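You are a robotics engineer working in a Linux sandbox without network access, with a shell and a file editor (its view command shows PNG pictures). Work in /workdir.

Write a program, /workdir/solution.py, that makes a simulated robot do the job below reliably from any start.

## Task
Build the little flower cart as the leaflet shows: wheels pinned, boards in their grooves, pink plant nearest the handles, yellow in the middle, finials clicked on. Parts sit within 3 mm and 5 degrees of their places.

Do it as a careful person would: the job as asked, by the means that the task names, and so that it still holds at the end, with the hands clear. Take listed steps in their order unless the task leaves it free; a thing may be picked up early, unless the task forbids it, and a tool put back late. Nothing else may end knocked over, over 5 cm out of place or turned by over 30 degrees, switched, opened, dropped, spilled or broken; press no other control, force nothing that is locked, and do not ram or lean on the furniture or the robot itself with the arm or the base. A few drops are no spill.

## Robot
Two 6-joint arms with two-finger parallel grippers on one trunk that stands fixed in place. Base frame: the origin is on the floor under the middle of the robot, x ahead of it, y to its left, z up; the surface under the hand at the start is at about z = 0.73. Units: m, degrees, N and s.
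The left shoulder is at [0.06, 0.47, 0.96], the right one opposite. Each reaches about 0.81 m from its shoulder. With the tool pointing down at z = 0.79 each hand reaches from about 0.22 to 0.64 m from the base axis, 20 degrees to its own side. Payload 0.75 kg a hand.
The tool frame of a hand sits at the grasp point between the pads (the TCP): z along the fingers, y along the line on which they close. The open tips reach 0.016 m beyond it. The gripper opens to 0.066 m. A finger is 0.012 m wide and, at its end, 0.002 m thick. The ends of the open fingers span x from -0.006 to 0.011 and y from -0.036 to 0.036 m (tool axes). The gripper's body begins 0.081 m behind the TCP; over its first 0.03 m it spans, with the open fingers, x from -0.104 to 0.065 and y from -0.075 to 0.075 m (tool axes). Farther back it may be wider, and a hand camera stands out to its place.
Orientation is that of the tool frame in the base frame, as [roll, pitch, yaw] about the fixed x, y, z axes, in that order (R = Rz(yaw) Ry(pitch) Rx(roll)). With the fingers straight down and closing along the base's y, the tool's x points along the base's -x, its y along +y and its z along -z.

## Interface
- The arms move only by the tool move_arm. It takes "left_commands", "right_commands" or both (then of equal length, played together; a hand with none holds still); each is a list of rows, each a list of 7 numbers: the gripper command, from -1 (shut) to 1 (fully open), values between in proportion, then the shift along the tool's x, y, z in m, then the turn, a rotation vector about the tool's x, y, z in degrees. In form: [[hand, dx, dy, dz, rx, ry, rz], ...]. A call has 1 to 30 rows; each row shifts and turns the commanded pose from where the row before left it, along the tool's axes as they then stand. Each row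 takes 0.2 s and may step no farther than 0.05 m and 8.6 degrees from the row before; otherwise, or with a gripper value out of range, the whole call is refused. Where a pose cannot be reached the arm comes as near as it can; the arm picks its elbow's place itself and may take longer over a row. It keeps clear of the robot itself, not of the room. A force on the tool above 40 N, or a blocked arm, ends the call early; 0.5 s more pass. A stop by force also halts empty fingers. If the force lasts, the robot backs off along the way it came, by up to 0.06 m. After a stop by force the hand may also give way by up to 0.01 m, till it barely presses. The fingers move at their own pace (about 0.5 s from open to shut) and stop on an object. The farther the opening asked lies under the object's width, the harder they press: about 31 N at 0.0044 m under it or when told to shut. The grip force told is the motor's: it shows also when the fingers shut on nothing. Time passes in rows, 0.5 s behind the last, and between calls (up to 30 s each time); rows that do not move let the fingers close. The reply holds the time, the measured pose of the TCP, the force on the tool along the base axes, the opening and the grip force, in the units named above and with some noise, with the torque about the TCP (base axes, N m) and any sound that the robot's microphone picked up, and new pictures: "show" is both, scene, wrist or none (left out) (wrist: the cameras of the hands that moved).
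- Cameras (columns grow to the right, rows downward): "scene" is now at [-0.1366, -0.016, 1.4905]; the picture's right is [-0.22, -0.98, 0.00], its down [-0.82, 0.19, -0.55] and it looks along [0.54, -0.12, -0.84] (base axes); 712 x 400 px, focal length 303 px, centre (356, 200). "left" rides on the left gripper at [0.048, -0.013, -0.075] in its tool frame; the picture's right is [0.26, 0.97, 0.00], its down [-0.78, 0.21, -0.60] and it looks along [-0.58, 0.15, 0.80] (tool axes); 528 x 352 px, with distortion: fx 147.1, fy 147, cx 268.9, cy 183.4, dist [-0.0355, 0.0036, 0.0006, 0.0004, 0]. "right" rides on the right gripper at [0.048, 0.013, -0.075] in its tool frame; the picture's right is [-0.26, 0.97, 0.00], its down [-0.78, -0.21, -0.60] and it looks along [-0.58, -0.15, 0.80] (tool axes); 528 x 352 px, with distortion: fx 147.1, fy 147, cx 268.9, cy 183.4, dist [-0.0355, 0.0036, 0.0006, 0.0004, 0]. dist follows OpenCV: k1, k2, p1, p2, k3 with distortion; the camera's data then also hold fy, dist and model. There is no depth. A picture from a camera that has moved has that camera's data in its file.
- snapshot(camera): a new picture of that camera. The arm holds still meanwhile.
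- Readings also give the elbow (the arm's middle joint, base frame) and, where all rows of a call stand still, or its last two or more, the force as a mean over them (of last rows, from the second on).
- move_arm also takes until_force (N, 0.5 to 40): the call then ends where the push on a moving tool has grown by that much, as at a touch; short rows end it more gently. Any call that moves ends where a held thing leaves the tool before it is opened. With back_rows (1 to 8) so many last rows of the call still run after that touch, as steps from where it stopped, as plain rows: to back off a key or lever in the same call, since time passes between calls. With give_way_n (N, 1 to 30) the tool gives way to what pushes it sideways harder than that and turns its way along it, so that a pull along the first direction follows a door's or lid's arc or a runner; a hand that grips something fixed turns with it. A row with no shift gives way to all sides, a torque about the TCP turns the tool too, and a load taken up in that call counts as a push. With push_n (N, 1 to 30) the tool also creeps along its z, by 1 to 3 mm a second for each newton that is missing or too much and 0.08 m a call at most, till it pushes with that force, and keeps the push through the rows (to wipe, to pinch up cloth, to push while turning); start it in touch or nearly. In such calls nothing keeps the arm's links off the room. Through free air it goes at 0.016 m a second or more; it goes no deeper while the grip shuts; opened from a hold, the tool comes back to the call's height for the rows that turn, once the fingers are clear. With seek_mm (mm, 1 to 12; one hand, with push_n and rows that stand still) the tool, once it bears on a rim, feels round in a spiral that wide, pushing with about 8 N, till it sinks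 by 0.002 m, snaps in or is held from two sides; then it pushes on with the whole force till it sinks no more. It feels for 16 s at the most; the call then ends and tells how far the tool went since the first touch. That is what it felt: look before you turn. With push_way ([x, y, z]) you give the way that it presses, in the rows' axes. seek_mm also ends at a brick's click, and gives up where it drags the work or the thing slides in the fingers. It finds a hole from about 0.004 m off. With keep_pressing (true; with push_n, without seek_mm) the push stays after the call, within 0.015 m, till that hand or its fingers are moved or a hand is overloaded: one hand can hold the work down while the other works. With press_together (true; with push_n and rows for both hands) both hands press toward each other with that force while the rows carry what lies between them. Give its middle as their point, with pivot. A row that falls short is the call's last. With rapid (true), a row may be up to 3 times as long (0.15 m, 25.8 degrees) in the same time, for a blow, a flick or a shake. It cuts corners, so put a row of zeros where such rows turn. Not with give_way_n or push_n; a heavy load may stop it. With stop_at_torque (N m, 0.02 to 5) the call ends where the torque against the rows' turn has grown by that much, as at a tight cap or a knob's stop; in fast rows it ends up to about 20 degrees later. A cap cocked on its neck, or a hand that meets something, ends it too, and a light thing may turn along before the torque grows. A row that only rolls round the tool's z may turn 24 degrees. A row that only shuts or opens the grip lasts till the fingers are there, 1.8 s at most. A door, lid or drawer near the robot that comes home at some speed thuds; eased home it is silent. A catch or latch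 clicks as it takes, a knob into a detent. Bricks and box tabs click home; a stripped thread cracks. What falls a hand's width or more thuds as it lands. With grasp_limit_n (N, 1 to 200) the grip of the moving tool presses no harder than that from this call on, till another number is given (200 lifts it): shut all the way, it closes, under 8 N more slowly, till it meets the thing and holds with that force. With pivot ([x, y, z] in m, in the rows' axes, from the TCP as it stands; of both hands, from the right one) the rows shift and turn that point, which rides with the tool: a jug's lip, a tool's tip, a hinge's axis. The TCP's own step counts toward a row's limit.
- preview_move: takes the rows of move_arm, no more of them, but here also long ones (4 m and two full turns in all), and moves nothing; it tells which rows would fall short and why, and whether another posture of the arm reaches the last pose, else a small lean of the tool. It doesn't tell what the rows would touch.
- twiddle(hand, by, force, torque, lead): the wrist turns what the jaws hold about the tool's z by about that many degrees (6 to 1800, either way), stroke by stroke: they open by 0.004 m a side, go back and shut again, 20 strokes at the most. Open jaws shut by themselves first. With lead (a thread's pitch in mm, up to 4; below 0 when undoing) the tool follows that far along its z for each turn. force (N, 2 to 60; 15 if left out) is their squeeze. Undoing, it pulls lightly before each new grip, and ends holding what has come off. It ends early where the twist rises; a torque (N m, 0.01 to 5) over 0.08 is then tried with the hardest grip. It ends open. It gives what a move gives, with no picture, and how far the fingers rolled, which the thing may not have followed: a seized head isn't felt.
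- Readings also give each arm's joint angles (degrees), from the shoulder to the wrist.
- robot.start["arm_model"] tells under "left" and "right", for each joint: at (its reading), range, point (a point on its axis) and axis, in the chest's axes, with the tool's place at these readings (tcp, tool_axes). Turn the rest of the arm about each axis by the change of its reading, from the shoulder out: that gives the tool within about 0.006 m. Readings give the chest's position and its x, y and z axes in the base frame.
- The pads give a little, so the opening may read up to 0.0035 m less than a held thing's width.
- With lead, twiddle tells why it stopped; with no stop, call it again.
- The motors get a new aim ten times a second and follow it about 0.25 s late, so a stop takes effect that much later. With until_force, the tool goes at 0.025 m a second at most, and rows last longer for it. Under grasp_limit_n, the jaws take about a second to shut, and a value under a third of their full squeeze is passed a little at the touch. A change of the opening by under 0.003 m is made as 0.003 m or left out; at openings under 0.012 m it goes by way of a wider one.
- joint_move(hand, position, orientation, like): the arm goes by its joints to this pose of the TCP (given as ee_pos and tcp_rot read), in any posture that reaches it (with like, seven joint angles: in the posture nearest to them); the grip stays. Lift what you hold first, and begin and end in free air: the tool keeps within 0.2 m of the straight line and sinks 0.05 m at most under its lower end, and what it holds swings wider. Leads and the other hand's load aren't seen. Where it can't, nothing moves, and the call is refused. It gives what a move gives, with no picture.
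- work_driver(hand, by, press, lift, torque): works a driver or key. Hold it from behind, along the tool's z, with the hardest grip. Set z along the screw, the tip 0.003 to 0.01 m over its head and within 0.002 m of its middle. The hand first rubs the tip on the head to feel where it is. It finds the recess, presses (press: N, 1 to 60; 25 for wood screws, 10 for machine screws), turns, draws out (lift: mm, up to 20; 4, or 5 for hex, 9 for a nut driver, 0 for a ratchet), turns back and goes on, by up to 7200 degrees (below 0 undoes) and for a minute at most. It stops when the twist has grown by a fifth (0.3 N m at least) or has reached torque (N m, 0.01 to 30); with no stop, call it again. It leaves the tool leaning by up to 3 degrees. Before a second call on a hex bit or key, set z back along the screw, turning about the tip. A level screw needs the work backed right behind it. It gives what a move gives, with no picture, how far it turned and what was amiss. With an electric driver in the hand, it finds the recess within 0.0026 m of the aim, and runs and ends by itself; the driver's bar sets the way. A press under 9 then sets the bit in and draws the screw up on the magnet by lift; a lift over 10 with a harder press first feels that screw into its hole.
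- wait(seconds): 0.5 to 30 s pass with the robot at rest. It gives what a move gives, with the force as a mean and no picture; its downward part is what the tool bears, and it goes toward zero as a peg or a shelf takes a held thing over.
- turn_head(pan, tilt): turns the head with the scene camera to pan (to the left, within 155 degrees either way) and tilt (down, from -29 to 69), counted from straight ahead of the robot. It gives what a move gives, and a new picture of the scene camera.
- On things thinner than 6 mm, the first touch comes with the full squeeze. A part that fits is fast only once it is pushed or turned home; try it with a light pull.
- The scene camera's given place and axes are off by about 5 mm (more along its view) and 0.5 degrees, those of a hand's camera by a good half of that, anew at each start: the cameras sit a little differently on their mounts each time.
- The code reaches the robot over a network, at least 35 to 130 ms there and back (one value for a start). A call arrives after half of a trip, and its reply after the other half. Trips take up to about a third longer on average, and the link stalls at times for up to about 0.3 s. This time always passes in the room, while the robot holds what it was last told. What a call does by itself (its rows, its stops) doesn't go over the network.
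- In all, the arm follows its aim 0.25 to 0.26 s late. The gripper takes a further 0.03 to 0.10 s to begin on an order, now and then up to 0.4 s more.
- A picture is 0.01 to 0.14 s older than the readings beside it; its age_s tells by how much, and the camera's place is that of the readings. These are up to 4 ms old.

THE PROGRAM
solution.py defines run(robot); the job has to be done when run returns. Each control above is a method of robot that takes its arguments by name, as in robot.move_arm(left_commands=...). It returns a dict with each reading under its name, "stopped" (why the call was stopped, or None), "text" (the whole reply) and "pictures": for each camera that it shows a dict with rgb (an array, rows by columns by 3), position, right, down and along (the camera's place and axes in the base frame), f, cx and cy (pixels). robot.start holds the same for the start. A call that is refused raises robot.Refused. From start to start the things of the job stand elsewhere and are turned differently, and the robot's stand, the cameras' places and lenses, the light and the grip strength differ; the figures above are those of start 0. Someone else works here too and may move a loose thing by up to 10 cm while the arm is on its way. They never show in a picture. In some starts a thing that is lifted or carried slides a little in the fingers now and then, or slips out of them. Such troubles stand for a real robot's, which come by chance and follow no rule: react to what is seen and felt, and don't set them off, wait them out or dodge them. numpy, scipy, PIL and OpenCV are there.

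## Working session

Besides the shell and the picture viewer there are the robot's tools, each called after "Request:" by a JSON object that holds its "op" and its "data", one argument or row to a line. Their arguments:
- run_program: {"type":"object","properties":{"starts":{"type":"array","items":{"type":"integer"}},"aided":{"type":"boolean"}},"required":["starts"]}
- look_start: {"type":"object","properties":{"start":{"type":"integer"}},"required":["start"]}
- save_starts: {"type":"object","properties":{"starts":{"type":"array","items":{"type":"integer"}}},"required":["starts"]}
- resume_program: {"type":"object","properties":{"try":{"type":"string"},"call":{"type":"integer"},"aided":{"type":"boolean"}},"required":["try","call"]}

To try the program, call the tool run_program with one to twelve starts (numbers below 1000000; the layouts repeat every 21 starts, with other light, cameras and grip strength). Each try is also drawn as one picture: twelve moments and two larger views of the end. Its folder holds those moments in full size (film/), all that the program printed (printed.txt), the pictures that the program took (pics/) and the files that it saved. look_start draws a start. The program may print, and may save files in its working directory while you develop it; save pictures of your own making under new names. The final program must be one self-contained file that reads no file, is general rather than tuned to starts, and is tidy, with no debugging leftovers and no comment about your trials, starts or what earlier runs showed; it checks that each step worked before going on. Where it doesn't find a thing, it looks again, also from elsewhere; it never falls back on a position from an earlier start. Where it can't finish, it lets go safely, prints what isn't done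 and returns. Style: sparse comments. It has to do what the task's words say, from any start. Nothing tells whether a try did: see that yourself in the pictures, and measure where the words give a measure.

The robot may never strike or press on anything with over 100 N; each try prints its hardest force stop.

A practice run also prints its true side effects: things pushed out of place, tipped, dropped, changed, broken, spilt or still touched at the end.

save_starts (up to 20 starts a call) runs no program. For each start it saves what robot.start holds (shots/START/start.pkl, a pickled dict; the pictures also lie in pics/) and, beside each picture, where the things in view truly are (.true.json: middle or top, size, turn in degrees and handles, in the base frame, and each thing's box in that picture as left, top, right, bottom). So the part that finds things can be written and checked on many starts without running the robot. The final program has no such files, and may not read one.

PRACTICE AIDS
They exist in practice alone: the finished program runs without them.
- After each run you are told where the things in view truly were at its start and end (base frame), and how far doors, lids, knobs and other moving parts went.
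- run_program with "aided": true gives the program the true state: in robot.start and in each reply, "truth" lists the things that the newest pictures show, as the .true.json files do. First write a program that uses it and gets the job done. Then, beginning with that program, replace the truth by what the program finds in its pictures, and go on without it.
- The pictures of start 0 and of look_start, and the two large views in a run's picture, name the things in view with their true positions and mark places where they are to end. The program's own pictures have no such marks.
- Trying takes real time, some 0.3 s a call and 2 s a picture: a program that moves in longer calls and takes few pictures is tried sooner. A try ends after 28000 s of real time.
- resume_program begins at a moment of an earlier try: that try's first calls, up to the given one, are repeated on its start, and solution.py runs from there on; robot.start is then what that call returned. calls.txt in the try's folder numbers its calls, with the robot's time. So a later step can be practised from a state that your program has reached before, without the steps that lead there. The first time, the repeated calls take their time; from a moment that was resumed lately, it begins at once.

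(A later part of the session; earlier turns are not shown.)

```bash
cd /workdir && cat dev/dryall.py dev/w.py && (OMP_NUM_THREADS=1 nohup python dev/dryall.py 0 1 2 3 4 5 6 7 8 9 > /tmp/dry_a.txt 2>&1 &) ; (OMP_NUM_THREADS=1 nohup python dev/dryall.py 10 11 12 13 14 15 16 17 18 19 > /tmp/dry_b.txt 2>&1 &) ; cat dev/55_plan.py
```

```text
exec(open('/workdir/dev/off.py').read())
import io,warnings; warnings.simplefilter('ignore')
dry(); V='-v' in sys.argv
for s in [int(a) for a in sys.argv[1:] if a.isdigit()]:
    job=from_truth(s); LOGF=io.StringIO(); t0=time.time(); err=''; cpu=[]
    while True:
        words,step=next(job.undone(),(0,None))
        if not step: break
        t=time.time()
        try: step()
        except Trouble as e: err='FAILED %s: %s'%(words,e); break
        cpu.append(round(time.time()-t))
    L=LOGF.getvalue().split('\n'); takes=[]
    for l in L:
        m=re.search(r'TAKE (.*) (left|right) cost (\S+) g\d+ skew (\S+) .* tilt (\d+) (\d+)',l)
        if m: takes.append('%s:%s%s'%(m[1][:2],m[2][0],m[3]))
        if 'TUG' in l: takes.append(l[l.index('TUG'):])
        m=re.search(r'watch (\d) (\d+)',l)
        if m: takes[-1]+='' if m[1]=='2' else '!'
    print(s,err,'calls',SPY.n,'cpu',max(cpu),' '.join(takes),flush=True)
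    if V: print('\n'.join(l for l in L if 'measure' not in l and 'touch' not in l))
exec(open('/workdir/dev/why.py').read().split("if __name__")[0])
def state(run,step):
    job=checkpoint(run,step); global LOGF; LOGF=io.StringIO(); return job
def things(job): print('; '.join('%s %s'%(p.name,'(%.0f %.0f|%.0f)'%(*p.pose()[:2,3]*1000,heading(p.pose()[:3,0]))) for p in job.loose()+[job.leaflet] if p.found()))
def pcost(job,part,limit=40):
    s=job.source(part); m=cheapest(job.arms,[(0,[(s,s)])],limit); return m and (round(m[0].cost/2,1),m[0].arm.side[0],int(m[0].g),round(angle(s.tools[m[0].g,m[0].picks[0]][:3,2],-EZ)))


# ---------------------------------------------------------------- keeping clear of things

def beads(xs, ys, zs, r):
    """Balls (x, y, z, r) that line the faces of a box given in mm."""
    grids = [np.linspace(lo + r, hi - r, int((hi - lo - 2 * r) / (1.6 * r)) + 2) for lo, hi in (xs, ys, zs)]
    points = np.array(list(itertools.product(*grids)))
    skin = ((points == points.min(0)) | (points == points.max(0))).any(1)
    return np.c_[points[skin], np.full(skin.sum(), r + 5)] * MM


def skin(shape, step, r):
    points = np.r_[shape.hull, shape.outline(EX, step)[0], shape.outline(EY, step)[0]]
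    points = points[np.unique(np.round(points / step * 2), axis=0, return_index=True)[1]]
    return np.c_[points, np.full(len(points), r)]


def finger_beads(shape):
    tip = skin(Shape(shape.solids[:1]), 0.005, 0)
    tip[:, 3] = 0.001 + 0.05 * (PAD[2] - tip[:, 2])
    return np.r_[tip, skin(Shape([Block(BLACK, (-40, -24, 27, *ys), (-81, -24, 27, *ys)) for ys in
                                  [np.sign(shape.centre[1]) * np.array([6, 27])]]), 0.012, 0.005)]


FINGER_BEADS = [finger_beads(shape) for shape in FINGERS]
PALM_BEADS = np.concatenate([beads(*sides, 11) for sides in PALM_BOXES] + [[(0, 0, z * MM, 0.046) for z in (-135, -165, -195)]])
OUTPOSTS = np.array([(3, -33, 16), (3, 33, 16), (0, -58, -45), (0, 58, -45), (0, -75, -90), (0, 75, -90), (-104, 0, -110),
                     (-70, 0, -135), (65, 0, -85), (-42, 0, -200), (42, 0, -200), (0, -42, -200), (0, 42, -200)]) * MM


def hand_beads(gap, load=None):
    """Balls that cover a hand opened so far, and its load (shape, pose in the tool)."""
    balls = [PALM_BEADS] + [b + (0, s * gap / 2, 0, 0) for s, b in zip((-1, 1), FINGER_BEADS)]
    if load:
        balls.append(skin(load[0], max(0.006, load[0].radius / 12), 0.001))
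        balls[-1][:, :3] = put(load[1], balls[-1][:, :3])
    return np.concatenate(balls)


def gaps(bodies, points, radii):
    """The distance (up to 3 cm) from each ball to the bodies."""
    least = np.full(len(points), 0.03) + radii
    low, high = points.min(0) - least.max(), points.max(0) + least.max()
    for shape, T in bodies:
        centre = put(T, shape.centre)
        if np.linalg.norm(centre - np.clip(centre, low, high)) < shape.radius:
            local = put(inv(T), points)
            k = np.flatnonzero(np.maximum(shape.low - local, local - shape.high).max(1) < least)
            least[k] = np.minimum(least[k], shape.distance(local[k]))
    return least - radii


class Room:
    """What one arm has to keep clear of. The other arm gets a wider berth, or the robot refuses to move."""

    def __init__(self, arm, without=(), more=(), alone=False):
        self.arm, world = arm, arm.world
        without = [arm, *without, *(world.arms if alone else ())]
        self.bodies = [(t.shape, t.pose()) for t in world.solids() if not any(map(t.rides_on, without))]
        self.bodies += [*more, (BEYOND, pose()), *(() if alone else world.links(arm))]
        self.limbs = [body for body in self.bodies if body[0] in (PALM, LINK, *FINGERS)]

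    def clearance(self, postures, balls):
        points, radii = [], []
        for q in postures:
            _, places, T = chain(self.arm.shoulder, q)
            points += [put(T, balls[:, :3]), np.linspace(places[2], places[3], 8)]
            radii += [balls[:, 3], np.full(8, 0.05)]
        points, radii = np.concatenate(points), np.concatenate(radii)
        return min((points[:, 2] - radii).min() - TABLE, gaps(self.bodies, points, radii).min(),
                   gaps(self.limbs, points, radii + self.arm.world.berth).min())

    def between(self, a, b):
        n = int(max(np.linalg.norm((b - a) * LEVER) / 0.02, abs(b - a).max() / 6.5)) + 1
        return list(np.linspace(a, b, n + 1)[1:])

    def raised(self, q):
        """Postures like q with the hand backed off, higher up or drawn in."""
        _, places, T = chain(self.arm.shoulder, q)
        inward = unit((self.arm.shoulder - places[3]) * (1, 1, 0))
        shifts = [EZ * up + inward * back for up, back in ((0.05, 0), (0.05, 0.03), (0.11, 0.03), (0.11, 0.09), (0.18, 0.08), (0.22, 0.18))]
        for by in shifts + [-0.05 * T[:3, 2], 0.08 * inward]:
            p = solve(self.arm.shoulder, shifted(T, by))
            if p[2] > LOWEST[2] - 5:
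                yield np.clip(np.r_[p[:3], q[3:] if abs(p[3] - q[3]) > 40 else p[3:]], LOWEST - 5, HIGHEST + 3)

    def route(self, goal, balls, effort):
        """Postures from here to the goal that keep well clear, or None. Trees are grown from both ends till they meet."""
        ends, rng = (self.arm.posture(), goal), np.random.default_rng(0)
        gap = [self.clearance([q], balls) for q in ends]

        def far(a, b):
            return np.linalg.norm((a - b) * LEVER)

        def free(a, b):
            steps = self.between(a, b)
            return all(self.clearance([q], balls) > min(0.02, *(g - 0.002 + 0.08 * far(q, end) for end, g in zip(ends, gap)))
                       for _, q in sorted(enumerate(steps), key=lambda step: (step[0] * 0.618 + 0.5) % 1))

        trees = [[[end]] + [[end, q] for q in self.raised(end) if free(end, q)] for end in ends]
        pairs = sorted(itertools.product(*trees), key=lambda pair: sum(map(far, pair[0] + pair[1][:0:-1], pair[0][1:] + pair[1][::-1])))
        for i in range(effort):
            for out, back in pairs:
                if free(out[-1], back[-1]):
                    way, postures = out + back[::-1], []
                    while len(way) > 1:
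                        k = next(k for k in range(len(way) - 1, 0, -1) if k == 1 or free(way[0], way[k]))
                        postures, way = postures + self.between(way[0], way[k]), way[k:]
                    return postures
            mine, others, pairs = trees[i % 2], trees[1 - i % 2], []
            twig = mine[int(len(mine) * rng.random() ** 0.6)]
            q = twig[-1] + rng.random() * (rng.normal(size=6) * (12, 12, 18, 20, 18, 30) + (0, -10, 5, 0, 0, 0) + 0.2 * (ends[1 - i % 2] - twig[-1]))
            q = np.clip(q, LOWEST, HIGHEST)
            if chain(self.arm.shoulder, q)[1][3, 0] > 0.1 and free(twig[-1], q):
                mine.append(twig + [q])
                pairs = [(mine[-1], min(others, key=lambda other: far(other[-1], q)))[::1 - 2 * (i % 2)]]
        return None


# ---------------------------------------------------------------- ways to hold the parts

def pinch(point, closing, approach, depth):
    """The tool's pose with its fingertips `depth` mm beyond a point."""
    y, z = unit(closing), unit(approach)
    R = np.stack([cross(y, z), y, z], 1)
    return pose((np.array(point) + z * depth) * MM - R @ PAD, R)


class Grasp:
    """T is the tool's pose on the part. With skew, the fingers come at a slant and the part rights itself in them."""

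    def __init__(self, T, width, spare, cost=0.0, skew=0):
        self.held, self.width, self.opening, self.skew = T, width * MM, min(width + spare, 66) * MM, skew
        self.T = T @ pose(PAD) @ pose(R=rx(skew)) @ pose(-PAD)
        self.cost = cost + (skew / 14) ** 2


class Kind:
    """A sort of part: how it can lie, its grasps, the turns that leave it the same, and the points that go in first."""

    def __init__(self, shape, rests, grasps=(), turns=(np.eye(3),), tips=()):
        self.shape, self.rests, self.grasps, self.tips = shape, rests, grasps, np.multiply(tips, MM)
        for g in grasps:
            points = put(inv(g.held), skin(shape, 0.008, 0)[:, :3])
            g.back = PAD[2] + 0.012 - points[np.linalg.norm(points[:, :2], axis=1) < 0.025, 2].min(initial=-0.012)
        self.turns, self.costs = np.array([pose(R=R) for R in turns]), np.array([g.cost for g in grasps])
        self.balanced = np.array([abs(put(g.held, PAD)[0]) < 0.06 for g in grasps])
        taking, holding, self.backing = (np.reshape(poses, (-1, 1, 4, 4)) for poses in (
            [g.T for g in grasps], [g.held for g in grasps], [pose((0, 0, -g.back)) for g in grasps]))
        self.taking, self.holding = self.turns @ taking, self.turns @ holding


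def leaning(point, width, spare, depth, tilts, cost=0.0, skews=(0,), turned=np.eye(3), blind=0.25):
    """Pinches from above; `blind` is the cost of a tilt that puts the camera right over the part."""
    return [Grasp(pinch(point, turned @ EY, turned @ ry(tilt) @ -EZ, depth), width, spare, cost + blind * max(1 - abs(tilt - 30) / 35, 0), skew)
            for tilt in tilts for skew in skews]


def end_on(low, high):
    """A pinch on the two ends of a small round part, good only for moving it about on the table."""
    return Grasp(pinch((0, 0, (low + high) / 2), EZ, -EX, 2), high - low, 12, 5)


ROUND, HALF, UPRIGHT = [rz(a) for a in range(0, 360, 10)], [rz(0), rz(180)], np.eye(3)
TILTS = (0, 15, -15, 30, -30, 42, -42, 55, -55)
ANY_TILT = [*range(-64, 65, 8), *(s * tilt for tilt in range(72, 150, 10) for s in (1, -1))]
SKEWS = (0, 8, -8, 14, -14, 20, -20)


def board_kind(shape, off_middle, near_end):
    """Held by its faces; one that lies flat is first taken by its edges."""
    grasps = [g for x in (0, off_middle, -off_middle) for g in leaning((x, 0, 12), 6, 18, 4, TILTS[:7], (x * MM / shape.high[0]) ** 2 * 2)]
    grasps += [g for s in (1, -1) for g in leaning((s * near_end, 0, 0), 38, 14, 1.2, TILTS[:5], 1, (0, 14, -14), rx(90))]
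    return Kind(shape, [(rx(90), 180), (UPRIGHT, 180)], grasps, HALF + [R @ rx(180) for R in HALF],
                [(s * shape.high[0] / MM, 0, -19) for s in (-1, 1)])


KINDS = {
    'wheel rack': Kind(WHEEL_RACK, [(UPRIGHT, 360)], [g for a in (0, 180) for g in leaning((-30, 0, 22), 51, 5, 1, TILTS[:7], turned=rz(a))]
                       + [g for a in (0, 180) for x in (-26, -45, -64) for y in (-42.2, 42.2)
                          for g in leaning((x, y, 22), 15.5, 6, 1, TILTS[:7], 0.5, (0, 14, -14, 22, -22, 30, -30), rz(a))]),
    'board rack': Kind(BOARD_RACK, [(UPRIGHT, 360)]),
    'chassis': Kind(CHASSIS, [(UPRIGHT, 360)], [g for x in (-26.5, 26.5) for a in (90, -90)
                                                for g in leaning((x, 0, 60), 17, 18, 1, TILTS[:7], turned=rz(a))]),
    'wheel': Kind(WHEEL, [(rx(12), 360), (rx(90), 180)], [Grasp(pinch((33, 0, 0), EZ, -EX, 2.5), 8, 18, skew=s) for s in SKEWS]
                  + leaning((0, 0, 8), 22, 16, 2, TILTS[:3], 1),
                  ROUND + [R @ rx(180) for R in ROUND], [(0, 0, -11), (0, 0, 11)]),
    'linch pin': Kind(PIN, [(ry(90), 360), (rx(180), 1)], leaning((0, 0, 9), 12, 10, 2, ANY_TILT, blind=2) + [end_on(-18.5, 16.5)],
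                      ROUND, [(0, 0, -19)]),
    'side board': board_kind(SIDE_BOARD, 25, 45),
    'tail board': board_kind(TAIL_BOARD, 20, 28),
    'pole': Kind(POLE, [(UPRIGHT, 1), (ry(90), 360)],
                 leaning((0, 0, 110), 10, 18, 4, TILTS) + leaning((0, 0, 80), 10, 14, 2, ANY_TILT, 1), ROUND, [(0, 0, 0)]),
    'canopy': Kind(CANOPY, [(UPRIGHT, 180)], [g for x in (0, 25, -25, 45, -45) for g in leaning((x, 0, 43), 18, 20, 1.5, TILTS[:7], (x / 50) ** 2, SKEWS)]
                   + [g for x in (65, -65, 95, -95) for g in leaning((x, 0, 43), 18, 16, 1, TILTS[:5], 0, (20, -20, 26, -26))],
                   HALF, [(-109, 0, 33), (109, 0, 33)]),
    'finial': Kind(FINIAL, [(ry(81), 360), (UPRIGHT, 1)], leaning((0, 0, 3), 18, 12, 3, ANY_TILT) + [end_on(-12, 12)], ROUND, [(0, 0, -12)]),
    **{name + ' plant': Kind(shape, [(UPRIGHT, 1), (ry(79), 360)], leaning((0, 0, 38), 46, 20, 2, TILTS), ROUND, [(0, 0, 0)])
       for name, shape in PLANTS.items()}}


class Slot:
    """A part's place on the chassis (mm). It goes in against the direction `out`, by `depth` from the first touch,
    and finds its way in from `play` off; on its way there it keeps `clear` above that."""

    def __init__(self, name, place, depth, play, clear=12, R=UPRIGHT, out=EZ):
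        self.name, self.T, self.out = name, pose(np.multiply(place, MM), R), out
        self.depth, self.play, self.clear = depth * MM, play * MM, clear * MM
        self.part, self.fast, self.redone = None, False, 0

    def filled(self):
        return self.part is not None and self.part.parent is not None and not self.part.held()


def leaflet_steps():
    sides = (-1, 1)
    return [*(Slot('wheel', (40, s * 62.2, 39), 40.8, 3, 8, rx(90), s * EY) for s in sides[::-1]),
            *(Slot('linch pin', (40, s * 80.8, 45), 19, 0.5) for s in sides),
            Slot('tail board', (-90, 0, 75), 34, 0.4, R=rz(90)),
            *(Slot('side board', (0, s * 42, 75), 34, 0.4) for s in sides),
            *(Slot(name + ' plant', (x, 0, 56), 8, 1.8, 45) for name, x in zip(PLANTS, (-53, 0, 53))),
            *(Slot('pole', (s * 109, 0, 56), 24, 1.5, 30) for s in sides),
            Slot('canopy', (0, 0, 153), 24, 1.8),
            *(Slot('finial', (s * 109, 0, 214), 8, 1.4) for s in sides)]


# ---------------------------------------------------------------- choosing arm and grasp

DRAGGED = EZ * MM


class Site:
    """A pose at which a part is taken or put; `out` is the shift that takes it clear of there.

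    A hold far off the middle will do only where the part is dragged. The giver is the arm that holds it out.
    """

    def __init__(self, part, T, out, taking=False, slot=None, giver=None):
        self.part, self.T, self.out, self.slot, self.giver = part, T, out, slot, giver
        self.tools = T @ (part.kind.taking if taking else part.kind.holding)
        self.stops = np.array([self.tools, self.tools @ part.kind.backing, pose(out) @ self.tools])
        self.costs, self.checked = {}, set()

    def cost(self, arm):
        """For each grasp and turn; what the hand would hit counts only once it is checked."""
        if arm not in self.costs:
            self.costs[arm] = np.full(self.tools.shape[:2], np.inf)
            down = (self.tools[..., 2, 2] < -0.35) & (self.part.kind.balanced | (self.out is DRAGGED))[:, None] & (arm is not self.giver)
            self.costs[arm][down] = arm.strain(self.stops[:, down]).mean(0)
        return self.costs[arm]

    def check(self, arm, g, turn):
        if (arm, g, turn) in self.checked:
            return True
        self.checked.add((arm, g, turn))
        part, grasp = self.part, self.part.kind.grasps[g]
        at, backed, lifted = arm.postures(self.stops[:, g, turn])
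        itself = [(t.shape, self.T @ inv(part.pose()) @ t.pose()) for t in arm.world.solids()
                  if t.rides_on(part) and (t is not part or t.shape not in (CHASSIS, WHEEL) and self.out is not DRAGGED)]
        if self.giver:
            itself += self.giver.bodies(self.T @ inv(part.T))
        gap = min(Room(arm, [part], itself, True).clearance(np.linspace(at, backed, 3), hand_beads(grasp.opening)),
                  Room(arm, [part], (), True).clearance(np.linspace(at, lifted, 4)[1:], hand_beads(grasp.width)))
        self.costs[arm][g, turn] += np.inf if gap < -0.001 else (max(0.004 - gap, 0) / 0.003) ** 2
        return False


class InHand(Site):
    def __init__(self, arm):
        self.part, self.holder = arm.load, arm

    def cost(self, arm):
        return np.array([[0 if arm is self.holder and g is arm.grasp else np.inf] for g in self.part.kind.grasps])

    def check(self, arm, g, turn):
        return True


class Move:
    """The cheapest way for an arm to bring a part from one site to another."""

    def __init__(self, arm, source, target):
        self.arm, self.source, self.target, self.part = arm, source, target, source.part
        kind, tables = self.part.kind, (source.cost(arm), target.cost(arm))
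        costs = kind.costs + tables[0].min(1) + tables[1].min(1)
        self.g = costs.argmin()
        self.cost, self.grasp, self.picks = costs[self.g], kind.grasps[self.g], [t[self.g].argmin() for t in tables]
        self.turns = kind.turns[self.picks]

    def checked(self):
        return all(site.check(self.arm, self.g, turn) for site, turn in zip((self.source, self.target), self.picks))


def cheapest(arms, routes, limit=40):
    """The moves of the best among routes (extra cost, [(source, target), ...]), or None."""
    heap = sorted((extra, i) for i, (extra, _) in enumerate(routes))
    while heap:
        bound, i = heapq.heappop(heap)
        moves = [min((Move(arm, *leg) for arm in arms), key=lambda m: m.cost) for leg in routes[i][1]]
        cost = routes[i][0] + sum(m.cost for m in moves)
        if cost <= bound + 1e-9 and all(m.checked() for m in moves):
            return moves
        if cost < limit:
            heapq.heappush(heap, (cost, i))
    return None


def viewpoints(arm, target, near, far):
    """Poses of the tool whose camera shows a point past the fingers, with the directions of view and the distances."""
    rng, n = np.random.default_rng(2), 6000
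    R = Rotation.from_euler('ZYZ', rng.random((n, 3)) * (360, 75, 360) + (0, 105, 0), degrees=True).as_matrix()
    down, distance = rng.uniform(5, 62, n) * DEG, rng.uniform(near, far, n)
    ray = unit(np.c_[-np.sin(down), rng.uniform(-0.6, 0.6, n) * down, np.cos(down)])
    tools = np.tile(np.eye(4), (n, 1, 1))
    tools[:, :3, :3] = R
    tools[:, :3, 3] = target - np.einsum('nij,nj->ni', R, arm.mount[:3, 3] + ray * distance[:, None])
    return tools, np.einsum('nij,nj->ni', R, ray), distance
```

```bash
cd /workdir && cat dev/60_eyes.py dev/65_fit.py
```

```text
# ---------------------------------------------------------------- finding and watching the parts

ON_TABLE = sigmas((10, 10, 0.1), (0.05, 0.05, 5))
RACKED = {'wheel rack': [(name, (x, y, z), R) for y in (-30, 30) for name, x, z, R in
                         (('wheel', -45, 52, rx(90)), ('pole', 65, 6, UPRIGHT), ('linch pin', 15, 27, UPRIGHT))],
          'board rack': [(name, (0, y, 25), UPRIGHT) for name, y in (('side board', -50), ('side board', 0), ('tail board', 50))]}


class Part(Thing):
    def __init__(self, world, name):
        self.kind, self.inspected, self.dropped, self.last_seen = KINDS[name], False, False, None
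        super().__init__(world, name, self.kind.shape)

    def middle(self):
        return put(self.pose(), self.shape.centre)

    def held(self):
        return isinstance(self.parent, Arm)

    def lose(self):
        self.last_seen = self.middle() if self.found() else self.last_seen
        self.parent, self.T, self.inspected = None, None, False

    def unsettle(self):
        if self.held():
            self.loosen(sigmas((3, 0.2, 3), (1, 9, 1)), PAD)
        else:
            self.loosen(sigmas(1.5, 2.5) if self.parent else ON_TABLE / 2.5)

    def level(self):
        """Takes it as standing flat on the table again."""
        d = np.r_[0, 0, TABLE - self.T[2, 3], cross(self.T[:3, 2], EZ)]
        self.set(None, nudged(self.T, d), ON_TABLE / 10)


class Eyes:
    def __init__(self, robot):
        self.robot, self.world = robot, World()
        world = self.world
        self.arms = [Arm(world, robot, side) for side in ('left', 'right')]
        self.head = Thing(world, 'scene')
        Thing(world, 'plinth', PLINTH, T=pose((0, 0, TABLE)))
        self.leaflet = Thing(world, 'leaflet', LEAFLET, T=pose((0.76, 0.1, TABLE)))
        self.racks = [Part(world, name) for name in RACKED]
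        self.parts = [Part(world, name) for name in ('canopy', 'chassis', *(c + ' plant' for c in PLANTS), 'finial', 'finial')]
        (self.canopy, self.cart), self.surveyed = self.parts[:2], False
        for rack in self.racks:
            for name, place, R in RACKED[rack.name]:
                self.parts.append(Part(world, name))
                self.parts[-1].set(rack, pose(np.multiply(place, MM), R), sigmas((0.7, 0.7, 0.3), 1))

    def other(self, arm):
        return self.arms[arm is self.arms[0]]

    def loose(self):
        return [p for p in self.racks + self.parts if p.parent is None]

    def group(self, part):
        """A part with the larger things that ride on it."""
        return [part] + [p for p in self.parts if p is not part and p.rides_on(part) and p.shape.radius > 0.03]

    def route(self, arm, posture, more=(), effort=1500):
        return None if posture is None else Room(arm, more=more).route(posture, arm.beads(), effort)

    def go(self, arm, posture, more=()):
        way = self.route(arm, posture, more)
        if way is None:
            raise Trouble(f'no free way for the {arm.side} arm')
        arm.follow(way)

    def park(self, arm, more=()):
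        posture = arm.reach(pose(arm.shoulder * (1, 1.17, 1) + (0.24, 0, 0.09), ry(180)))
        if abs(posture - arm.posture()).max() > 5:
            self.go(arm, posture, more)
        arm.open_wide()

    def park_both(self, more=()):
        for arm in sorted(self.arms, key=lambda arm: arm.load is not None):
            self.park(arm, more)

    def sight(self, arm=None):
        camera = arm.camera if arm else self.head
        if arm:
            arm.call('wait', seconds=0.5)
        view = View(self.robot.snapshot(camera=camera.name)['pictures'][camera.name])
        if camera.T is None:
            camera.set(None, view.told, sigmas(5, 0.5))
        return Sight(self.world, camera, view)

    def look(self, arm, *parts):
        """A picture from a hand. The fingers and the larger things in it set the camera's place right."""
        sight = self.sight(arm)
        if not arm.load:
            sight.fit(*arm.fingers)
        marks = [p for p in self.racks + self.parts if p.found() and p.shape.radius > 0.03 and not any(map(p.rides_on, self.arms))]
        marks = marks and list(itertools.compress(marks, sight.trace(*marks).edges.seen > 6))
        if marks:
            sight.fit(*marks, doubting=[arm, *marks])
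        for part in parts:
            if part not in sight.found:
                sight.fit(part, doubting=[part])
        return sight

    def places(self, part, found, eye):
        """The finds that no other thing takes up, with their doubts. What was dropped may lie on another thing."""
        others, points = [p for p in self.racks + self.parts if p.found() and p is not part], skin(part.shape, 0.008, 0)[:, :3]
        for quality, T in found:
            middle, rise = put(T, part.shape.centre[None]), 0
            if part.dropped:
                towards, bodies = (eye - middle[0]) / (eye - middle[0])[2], [(p.shape, p.pose()) for p in others]
                while gaps(bodies, put(T, points) + towards * rise, 0).min() < -0.002:
                    rise += 0.003
                T = shifted(T, towards * rise)
            if gaps([(p.shape, p.pose()) for p in others if p.name == part.name or not part.dropped], middle, 0)[0] > 0.01:
                yield quality, T, ON_TABLE + (rise > 0) * sigmas((0, 0, 8), (10, 10, 0))

    def find(self, part, sight, near=None):
        """Searches a picture for a part on the table."""
        riders = [(p.shape, p.T) for p in self.parts if p.parent is part]
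        part.lose()
        found = Search(sight).find([(part.shape, pose())] + riders, part.kind.rests, near)
        for quality, T, sigma in itertools.islice(self.places(part, found, sight.eye()), 3):
            trials = []
            for U in (T, T @ pose(R=rz(180)))[:1 + (part is self.cart or part in self.racks)]:
                part.set(None, U, sigma)
                trials.append((sight.trace(part).run(1000).score + 5 * (U is T), U))
            part.set(None, max(trials, key=lambda trial: trial[0])[1], sigma)
            if part.shape.radius < 0.05:
                part.loosen(sigmas(0, (0, 0, 15)))
                sight.assume(part, 0.06)
            fits, close = sight.fit(part), sight.camera is not self.head
            hidden, alike = sight.around(part) if part.shape.radius < 0.03 else (0, 0)
            if alike < 0.1 and (fits or not close) and sight.presence(part) + quality > (0.25 if close or not fits else 0.14):
                part.inspected = close and hidden < 0.2
                return True
        part.T = None
        return False

    def glance(self):
        """Checks from the head that the loose things are where they were, and searches for the others."""
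        sight = self.sight()
        for part in self.loose():
            if part.found():
                presence, fit = sight.presence(part), sight.trace(*self.group(part)).run(300)
                if presence < -0.1 or fit.seen > 40 and fit.match < 0.45 and presence < 0.4:
                    part.lose()
        for part in self.loose():
            if not part.found():
                self.find(part, sight)
        return sight

    def overview(self):
        self.park_both()
        return self.glance()

    def views(self, arm, target, near, far, room, cost):
        """Postures with a free view of a point: the best for each of eight sides."""
        tools, ways, distance = viewpoints(arm, target, near, far)
        cost = cost(ways) + arm.strain(tools) * 0.4 + distance / 0.03
        k = np.flatnonzero(cost < np.inf)
        if not len(k):
            return []
        points = np.einsum('nij,mj->nmi', tools[k, :3], np.c_[OUTPOSTS, np.ones(len(OUTPOSTS))]).reshape(-1, 3)
        gap = np.minimum(gaps(room.bodies, points, 0), points[:, 2] - TABLE).reshape(len(k), -1).min(1)
        k = k[gap > 0.022]
        sides, balls, found = np.arctan2(ways[k, 1], ways[k, 0]) // (np.pi / 4), hand_beads(WIDEST), []
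        for side in np.unique(sides):
            for i in sorted(k[sides == side], key=cost.take)[:25]:
                free = cast(room.bodies, target - ways[i] * distance[i], ways[i:i + 1])[0][0] > distance[i] - 0.03
                if free and room.clearance([arm.postures(tools[i])], balls) > 0.015:
                    found.append((cost[i], arm.postures(tools[i])))
                    break
        return sorted(found, key=lambda view: view[0])

    def peer(self, point, arms=None, near=0.14, side=np.zeros(3)):
        """A look at a point from above, or rather from one side, with the hand that gets there best; None if none does."""
        views = [(cost, i, posture) for i, arm in enumerate(self.arms) if arm in (arms or self.arms) and not arm.load
                 for cost, posture in self.views(arm, point, near, 0.3, Room(arm, alone=True), lambda ways: 6 * ways @ (EZ + side))]
        for _, i, posture in sorted(views, key=lambda view: view[0])[:3]:
            self.park(self.arms[1 - i])
            way = self.route(self.arms[i], posture)
            if way:
                self.arms[i].follow(way)
                self.arms[i].open_wide()
                return self.look(self.arms[i])
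        return None

    def foresee(self, arm, posture, things, measure):
        """What a measure of doubt would come to after a picture of the things from this posture."""
        world, kept = self.world, (arm.q, arm.drift, self.world.P.copy(), None)
        arm.stands_at(chain(arm.shoulder, posture - arm.offsets)[2])
        for thing in things:
            Sight(world, arm.camera, arm.view).assume(thing)
        doubt = measure()
        arm.q, arm.drift, world.P, arm.known = kept
        return doubt

    def survey(self):
        self.park_both([(Shape([box(UNKNOWN, (200, 900), (-600, 600), (730, 900))]), pose())])
        self.robot.turn_head(pan=0, tilt=42)
        self.leaflet.T = None
        sight = self.overview()
        found = Search(sight).find([(Shape([box(WHITE, (0, 3), (-210, 210), (0, 60))]), pose()), (LEAFLET, pose())], [(UPRIGHT, 1)])
        found = [T[:3, 3] for _, T in found if T[0, 3] > 0.68] + [(0.75, 0, TABLE)]
        self.leaflet.set(None, pose(found[0]), sigmas((15, 25, 0.1), (0.05, 2, 2)))
        sight.fit(self.leaflet)
        for arm, rack in zip(self.arms, self.racks[::-1]):
            for thing, near in ((self.cart, 0.24), (rack, 0.2), (rack, 0.14)):
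                sight = thing.found() and self.peer(thing.middle(), [arm], near)
                for part in self.racks + self.parts if sight else ():
                    if part.found() and not part.inspected and (part in sight.found or part.parent in sight.found):
                        presence = sight.presence(part)
                        part.inspected = presence > 0.3
                        if part.parent and presence < -0.25:
                            part.lose()
        self.surveyed = True

    def sits(self, part, holder, T, least=0.05):
        """Whether close looks show a part at T on a rack or on the cart."""
        part.set(holder, T, sigmas(1, 1.5))
        evidence = 0
        for side in (0 * EX, 0.7 * EY, -0.7 * EY):
            sight = self.peer(part.middle(), side=side)
            if sight:
                if part not in sight.found and part.shape.radius > 0.03:
                    sight.fit(part, doubting=[part])
                evidence += sight.presence(part)
            if abs(evidence) > 0.3:
                break
        part.inspected = evidence > least
        if not part.inspected:
            part.parent = part.T = None
        return part.inspected

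    def lies(self, part):
        """Whether a close look shows a part on the table about where it is taken to be."""
        place = part.middle()
        sight = self.peer(place, near=0.13 + part.shape.radius * 0.6)
        part.inspected = bool(sight) and (part in sight.found and sight.presence(part) > 0.3 or self.find(part, sight, place))
        return part.inspected

    def racked(self, part):
        """Whether a missing part is in one of the free places of its rack."""
        for rack in self.racks:
            for name, place, R in RACKED[rack.name]:
                T = pose(np.multiply(place, MM), R)
                if name == part.name and not any(p.parent is rack and np.linalg.norm(p.T[:3, 3] - T[:3, 3]) < 0.015 for p in self.parts):
                    self.inspect(rack)
                    if self.sits(part, rack, T):
                        return True
        return False

    def inspect(self, part):
        """Makes sure of a part from close by; searches for it if it is not there."""
        if part.held():
            return
        if part.parent:
            self.inspect(part.parent)
        if part.found() and (part.inspected or (self.sits(part, part.parent, part.T) if part.parent else self.lies(part))):
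            return
        hint = part.last_seen
        for attempt in range(2):
            self.overview()
            if part.found() and self.lies(part):
                return
            part.lose()
            if not attempt and hint is not None and self.racked(part):
                return
        places = lattice((0.3, 0.48, 0.66), (-0.2, -0.4, 0, 0.2, 0.4, 0.56))
        if hint is not None:
            places = [hint[:2], *sorted(places, key=lambda place: np.linalg.norm(place - hint[:2]))]
        for place, side in zip(places, itertools.cycle((0 * EX, -0.3 * EX, 0.3 * EY, -0.3 * EY))):
            sight = self.peer(np.r_[place, TABLE + 0.01], near=0.2, side=side)
            if sight and self.find(part, sight) and (part.inspected or self.lies(part)):
                return
            part.lose()
        if not self.racked(part):
            raise Missing(f'the {part.name} is not to be seen')


# ---------------------------------------------------------------- putting a part into its place

class Fitting:
    """Brings the part that an arm holds into its slot. Places are told as shifts of the part's tips from home."""

    def __init__(self, job, arm, slot, spin):
        self.job, self.arm, self.slot, self.part, self.cart = job, arm, slot, arm.load, job.cart
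        self.base = job.canopy if slot.name == 'finial' else job.cart
        self.home = slot.T @ spin
        if self.base is not job.cart:
            self.home = pose((np.sign(self.base.T[0, 0] * slot.T[0, 3]) * 0.109, 0, 0.061), self.base.T[:3, :3].T) @ spin
        self.out, self.tips, self.cameras = slot.out, put(self.home, self.part.kind.tips), [arm]
        self.shifts = self.locate()

    def locate(self):
        return put(inv(self.base.pose()) @ self.part.pose(), self.part.kind.tips) - self.tips

    def across(self, shifts):
        return np.linalg.norm(shifts - (shifts @ self.out)[..., None] * self.out, axis=-1)

    def tool(self, shifts):
        shifts, span, middle = np.broadcast_to(shifts, self.tips.shape), self.tips[-1] - self.tips[0], self.tips.mean(0)
        d = np.r_[shifts.mean(0), cross(span, shifts[-1] - shifts[0]) / max(span @ span, 1e-9)]
        return self.base.pose() @ nudged(pose(middle), d) @ pose(-middle) @ self.home @ inv(self.part.T)

    def doubt(self):
        T, spread, out = self.part.pose(), self.part.doubt(self.base), self.base.pose()[:3, :3] @ self.out
        tips = [(np.eye(3) - 0.6 * np.outer(out, out)) @ carried(T, pose(p))[:3] for p in put(T, self.part.kind.tips)]
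        return np.sqrt(np.mean([np.trace(M @ spread @ M.T) for M in tips]))

    def watch(self):
        """Brings the free hand to where its camera tells most."""
        job, arm, other = self.job, self.arm, self.job.other(self.arm)
        tools = [self.tool(self.out * h) for h in (self.slot.depth, 0)] + [self.tool(0) @ pose((0, 0, -arm.grasp.back))]
        moving = [body for T in tools for body in arm.bodies(T)]
        target = put(self.base.pose(), self.tips.mean(0) + self.out * (self.slot.depth + 0.008))
        views = job.views(other, target, 0.1, 0.3, Room(other, more=moving), lambda ways: -2 * ways[:, 2])
        rated = [(job.foresee(other, q, (self.base, self.part), self.doubt) / 0.0001 + cost / 6, i) for i, (cost, q) in enumerate(views)]
        for rating, i in sorted(rated):
            helps = rating - views[i][0] / 6 < 0.85 * self.doubt() / 0.0001
            way = helps and job.route(other, views[i][1], moving, 60)
            if way:
                other.follow(way)
                self.cameras.append(other)
                return

    def measure(self, touched=False):
        """Looks at the part and the cart. A touch may have shifted or tipped the cart and turned the part in the fingers."""
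        self.arm.check_hold()
        self.cart.loosen(sigmas((2.5, 2.5, 0.5), (1.5, 0.7, 1.2)) if touched else ON_TABLE / 20)
        if touched:
            self.part.loosen(sigmas((0.5, 0.05, 0.5), (0.5, 2, 0.5)), PAD)
        seen, group = False, self.job.group(self.cart)
        for arm in self.cameras:
            sight = self.job.sight(arm)
            seen |= bool(sight.fit(*group, doubting=[self.cart]))
            sight.fit(self.part, doubting=[self.part])
        self.shifts = self.locate()
        if touched:
            self.cart.level()
        if not seen:
            self.cart.inspected = False
            raise Trouble('the cart is not where it was')

    def gates(self):
        """For each stage of the way in: the tips' shifts at the first touch, and the tips that touch."""
        mouth = np.tile(self.out * self.slot.depth, (len(self.tips), 1))
        if 'board' not in self.slot.name:
            return [(mouth, np.ones(len(mouth), bool))]
        along, lead = unit(self.tips[1] - self.tips[0]), 0.008 * self.out
        return [(mouth + 0.001 * along + [0 * lead, lead], np.array([True, False])),
                (mouth - 0.0004 * along - [lead, 0 * lead], np.array([False, True]))]

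    def enter(self, mouth, leading):
        """Taps the leading tips at the opening, farther and farther off the aim, till they go in."""
        arm, slot = self.arm, self.slot
        for attempt in range(24):
            aside = rz(137.5 * attempt)[:2, 0] * slot.play * 0.6 * np.sqrt(attempt % 12)
            goal = mouth + np.outer(leading, frame(self.out)[:, :2] @ aside)
            arm.glide(self.tool(goal + self.out * 0.004))
            self.measure()
            for again in range(6):
                for height in (0.004, 0.0027, 0.0014)[again == 0:]:
                    arm.glide(self.tool(goal + self.out * height))
                if self.across(self.locate() - goal)[leading].max() < max(slot.play / 2.5, 0.0003) * (1 + again / 4):
                    break
            for height in (-0.001, -0.004):
                arm.glide(self.tool(goal + self.out * height), free=False)
            self.measure(True)
            if ((self.shifts - mouth) @ self.out)[leading].max() < -0.002 and self.across(self.shifts - mouth)[leading].max() < 0.004:
                return
        raise Trouble(f'the {slot.name} does not go in')

    def push_home(self):
        slack, end = (0.0008, -0.0007) if self.slot.name == 'wheel' else (0.0018, 0.0004)
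        for _ in range(8):
            height = (self.shifts @ self.out).max()
            if height < slack:
                return
            self.arm.glide(self.tool(self.out * max(height - 0.022, end)), 0.005, False)
            self.measure(True)
        raise Trouble(f'the {self.slot.name} sticks')

    def release(self):
        job, part, slot = self.job, self.part, self.slot
        axial = (self.shifts @ self.out).mean() if slot.name == 'wheel' else 0
        part.set(self.base, shifted(self.home, self.out * axial), sigmas(0.6, min(0.003 / part.shape.radius ** 2, 2)))
        slot.part, slot.fast, part.last_seen = part, False, part.middle()
        job.let_go(self.arm)
        self.cart.loosen(ON_TABLE / 5)
        evidence = sum(job.look(arm, part).presence(part) for arm in self.cameras)
        job.park(job.other(self.arm))
        if evidence < 0.15 and not job.sits(part, self.base, part.T):
            raise Trouble(f'the {slot.name} has not stayed in its place')
        self.shifts = self.locate()
        if (self.shifts @ self.out).max() > (0.0017 if slot.name == 'wheel' else 0.0027) and slot.redone < 2:
            slot.part, slot.redone = None, slot.redone + 1
            raise Trouble(f'the {slot.name} is not home')

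    def run(self):
        self.part.loosen(sigmas((1, 0.05, 1), (0.3, 3, 0.3)), PAD)
        self.cart.loosen(ON_TABLE / 5)
        for rider in self.job.group(self.cart)[1:]:
            rider.loosen(sigmas(0.3, 0.2))
        self.job.look(self.arm, self.part)
        if self.doubt() > self.slot.play / 2.5:
            self.watch()
        self.measure()
        try:
            for gate in self.gates():
                self.enter(*gate)
            self.push_home()
        except Trouble:
            if self.arm.load:
                self.arm.check_hold()
                self.arm.glide(self.tool(self.out * (self.slot.depth + self.slot.clear)), 0.005, False)
            raise
        self.release()
```

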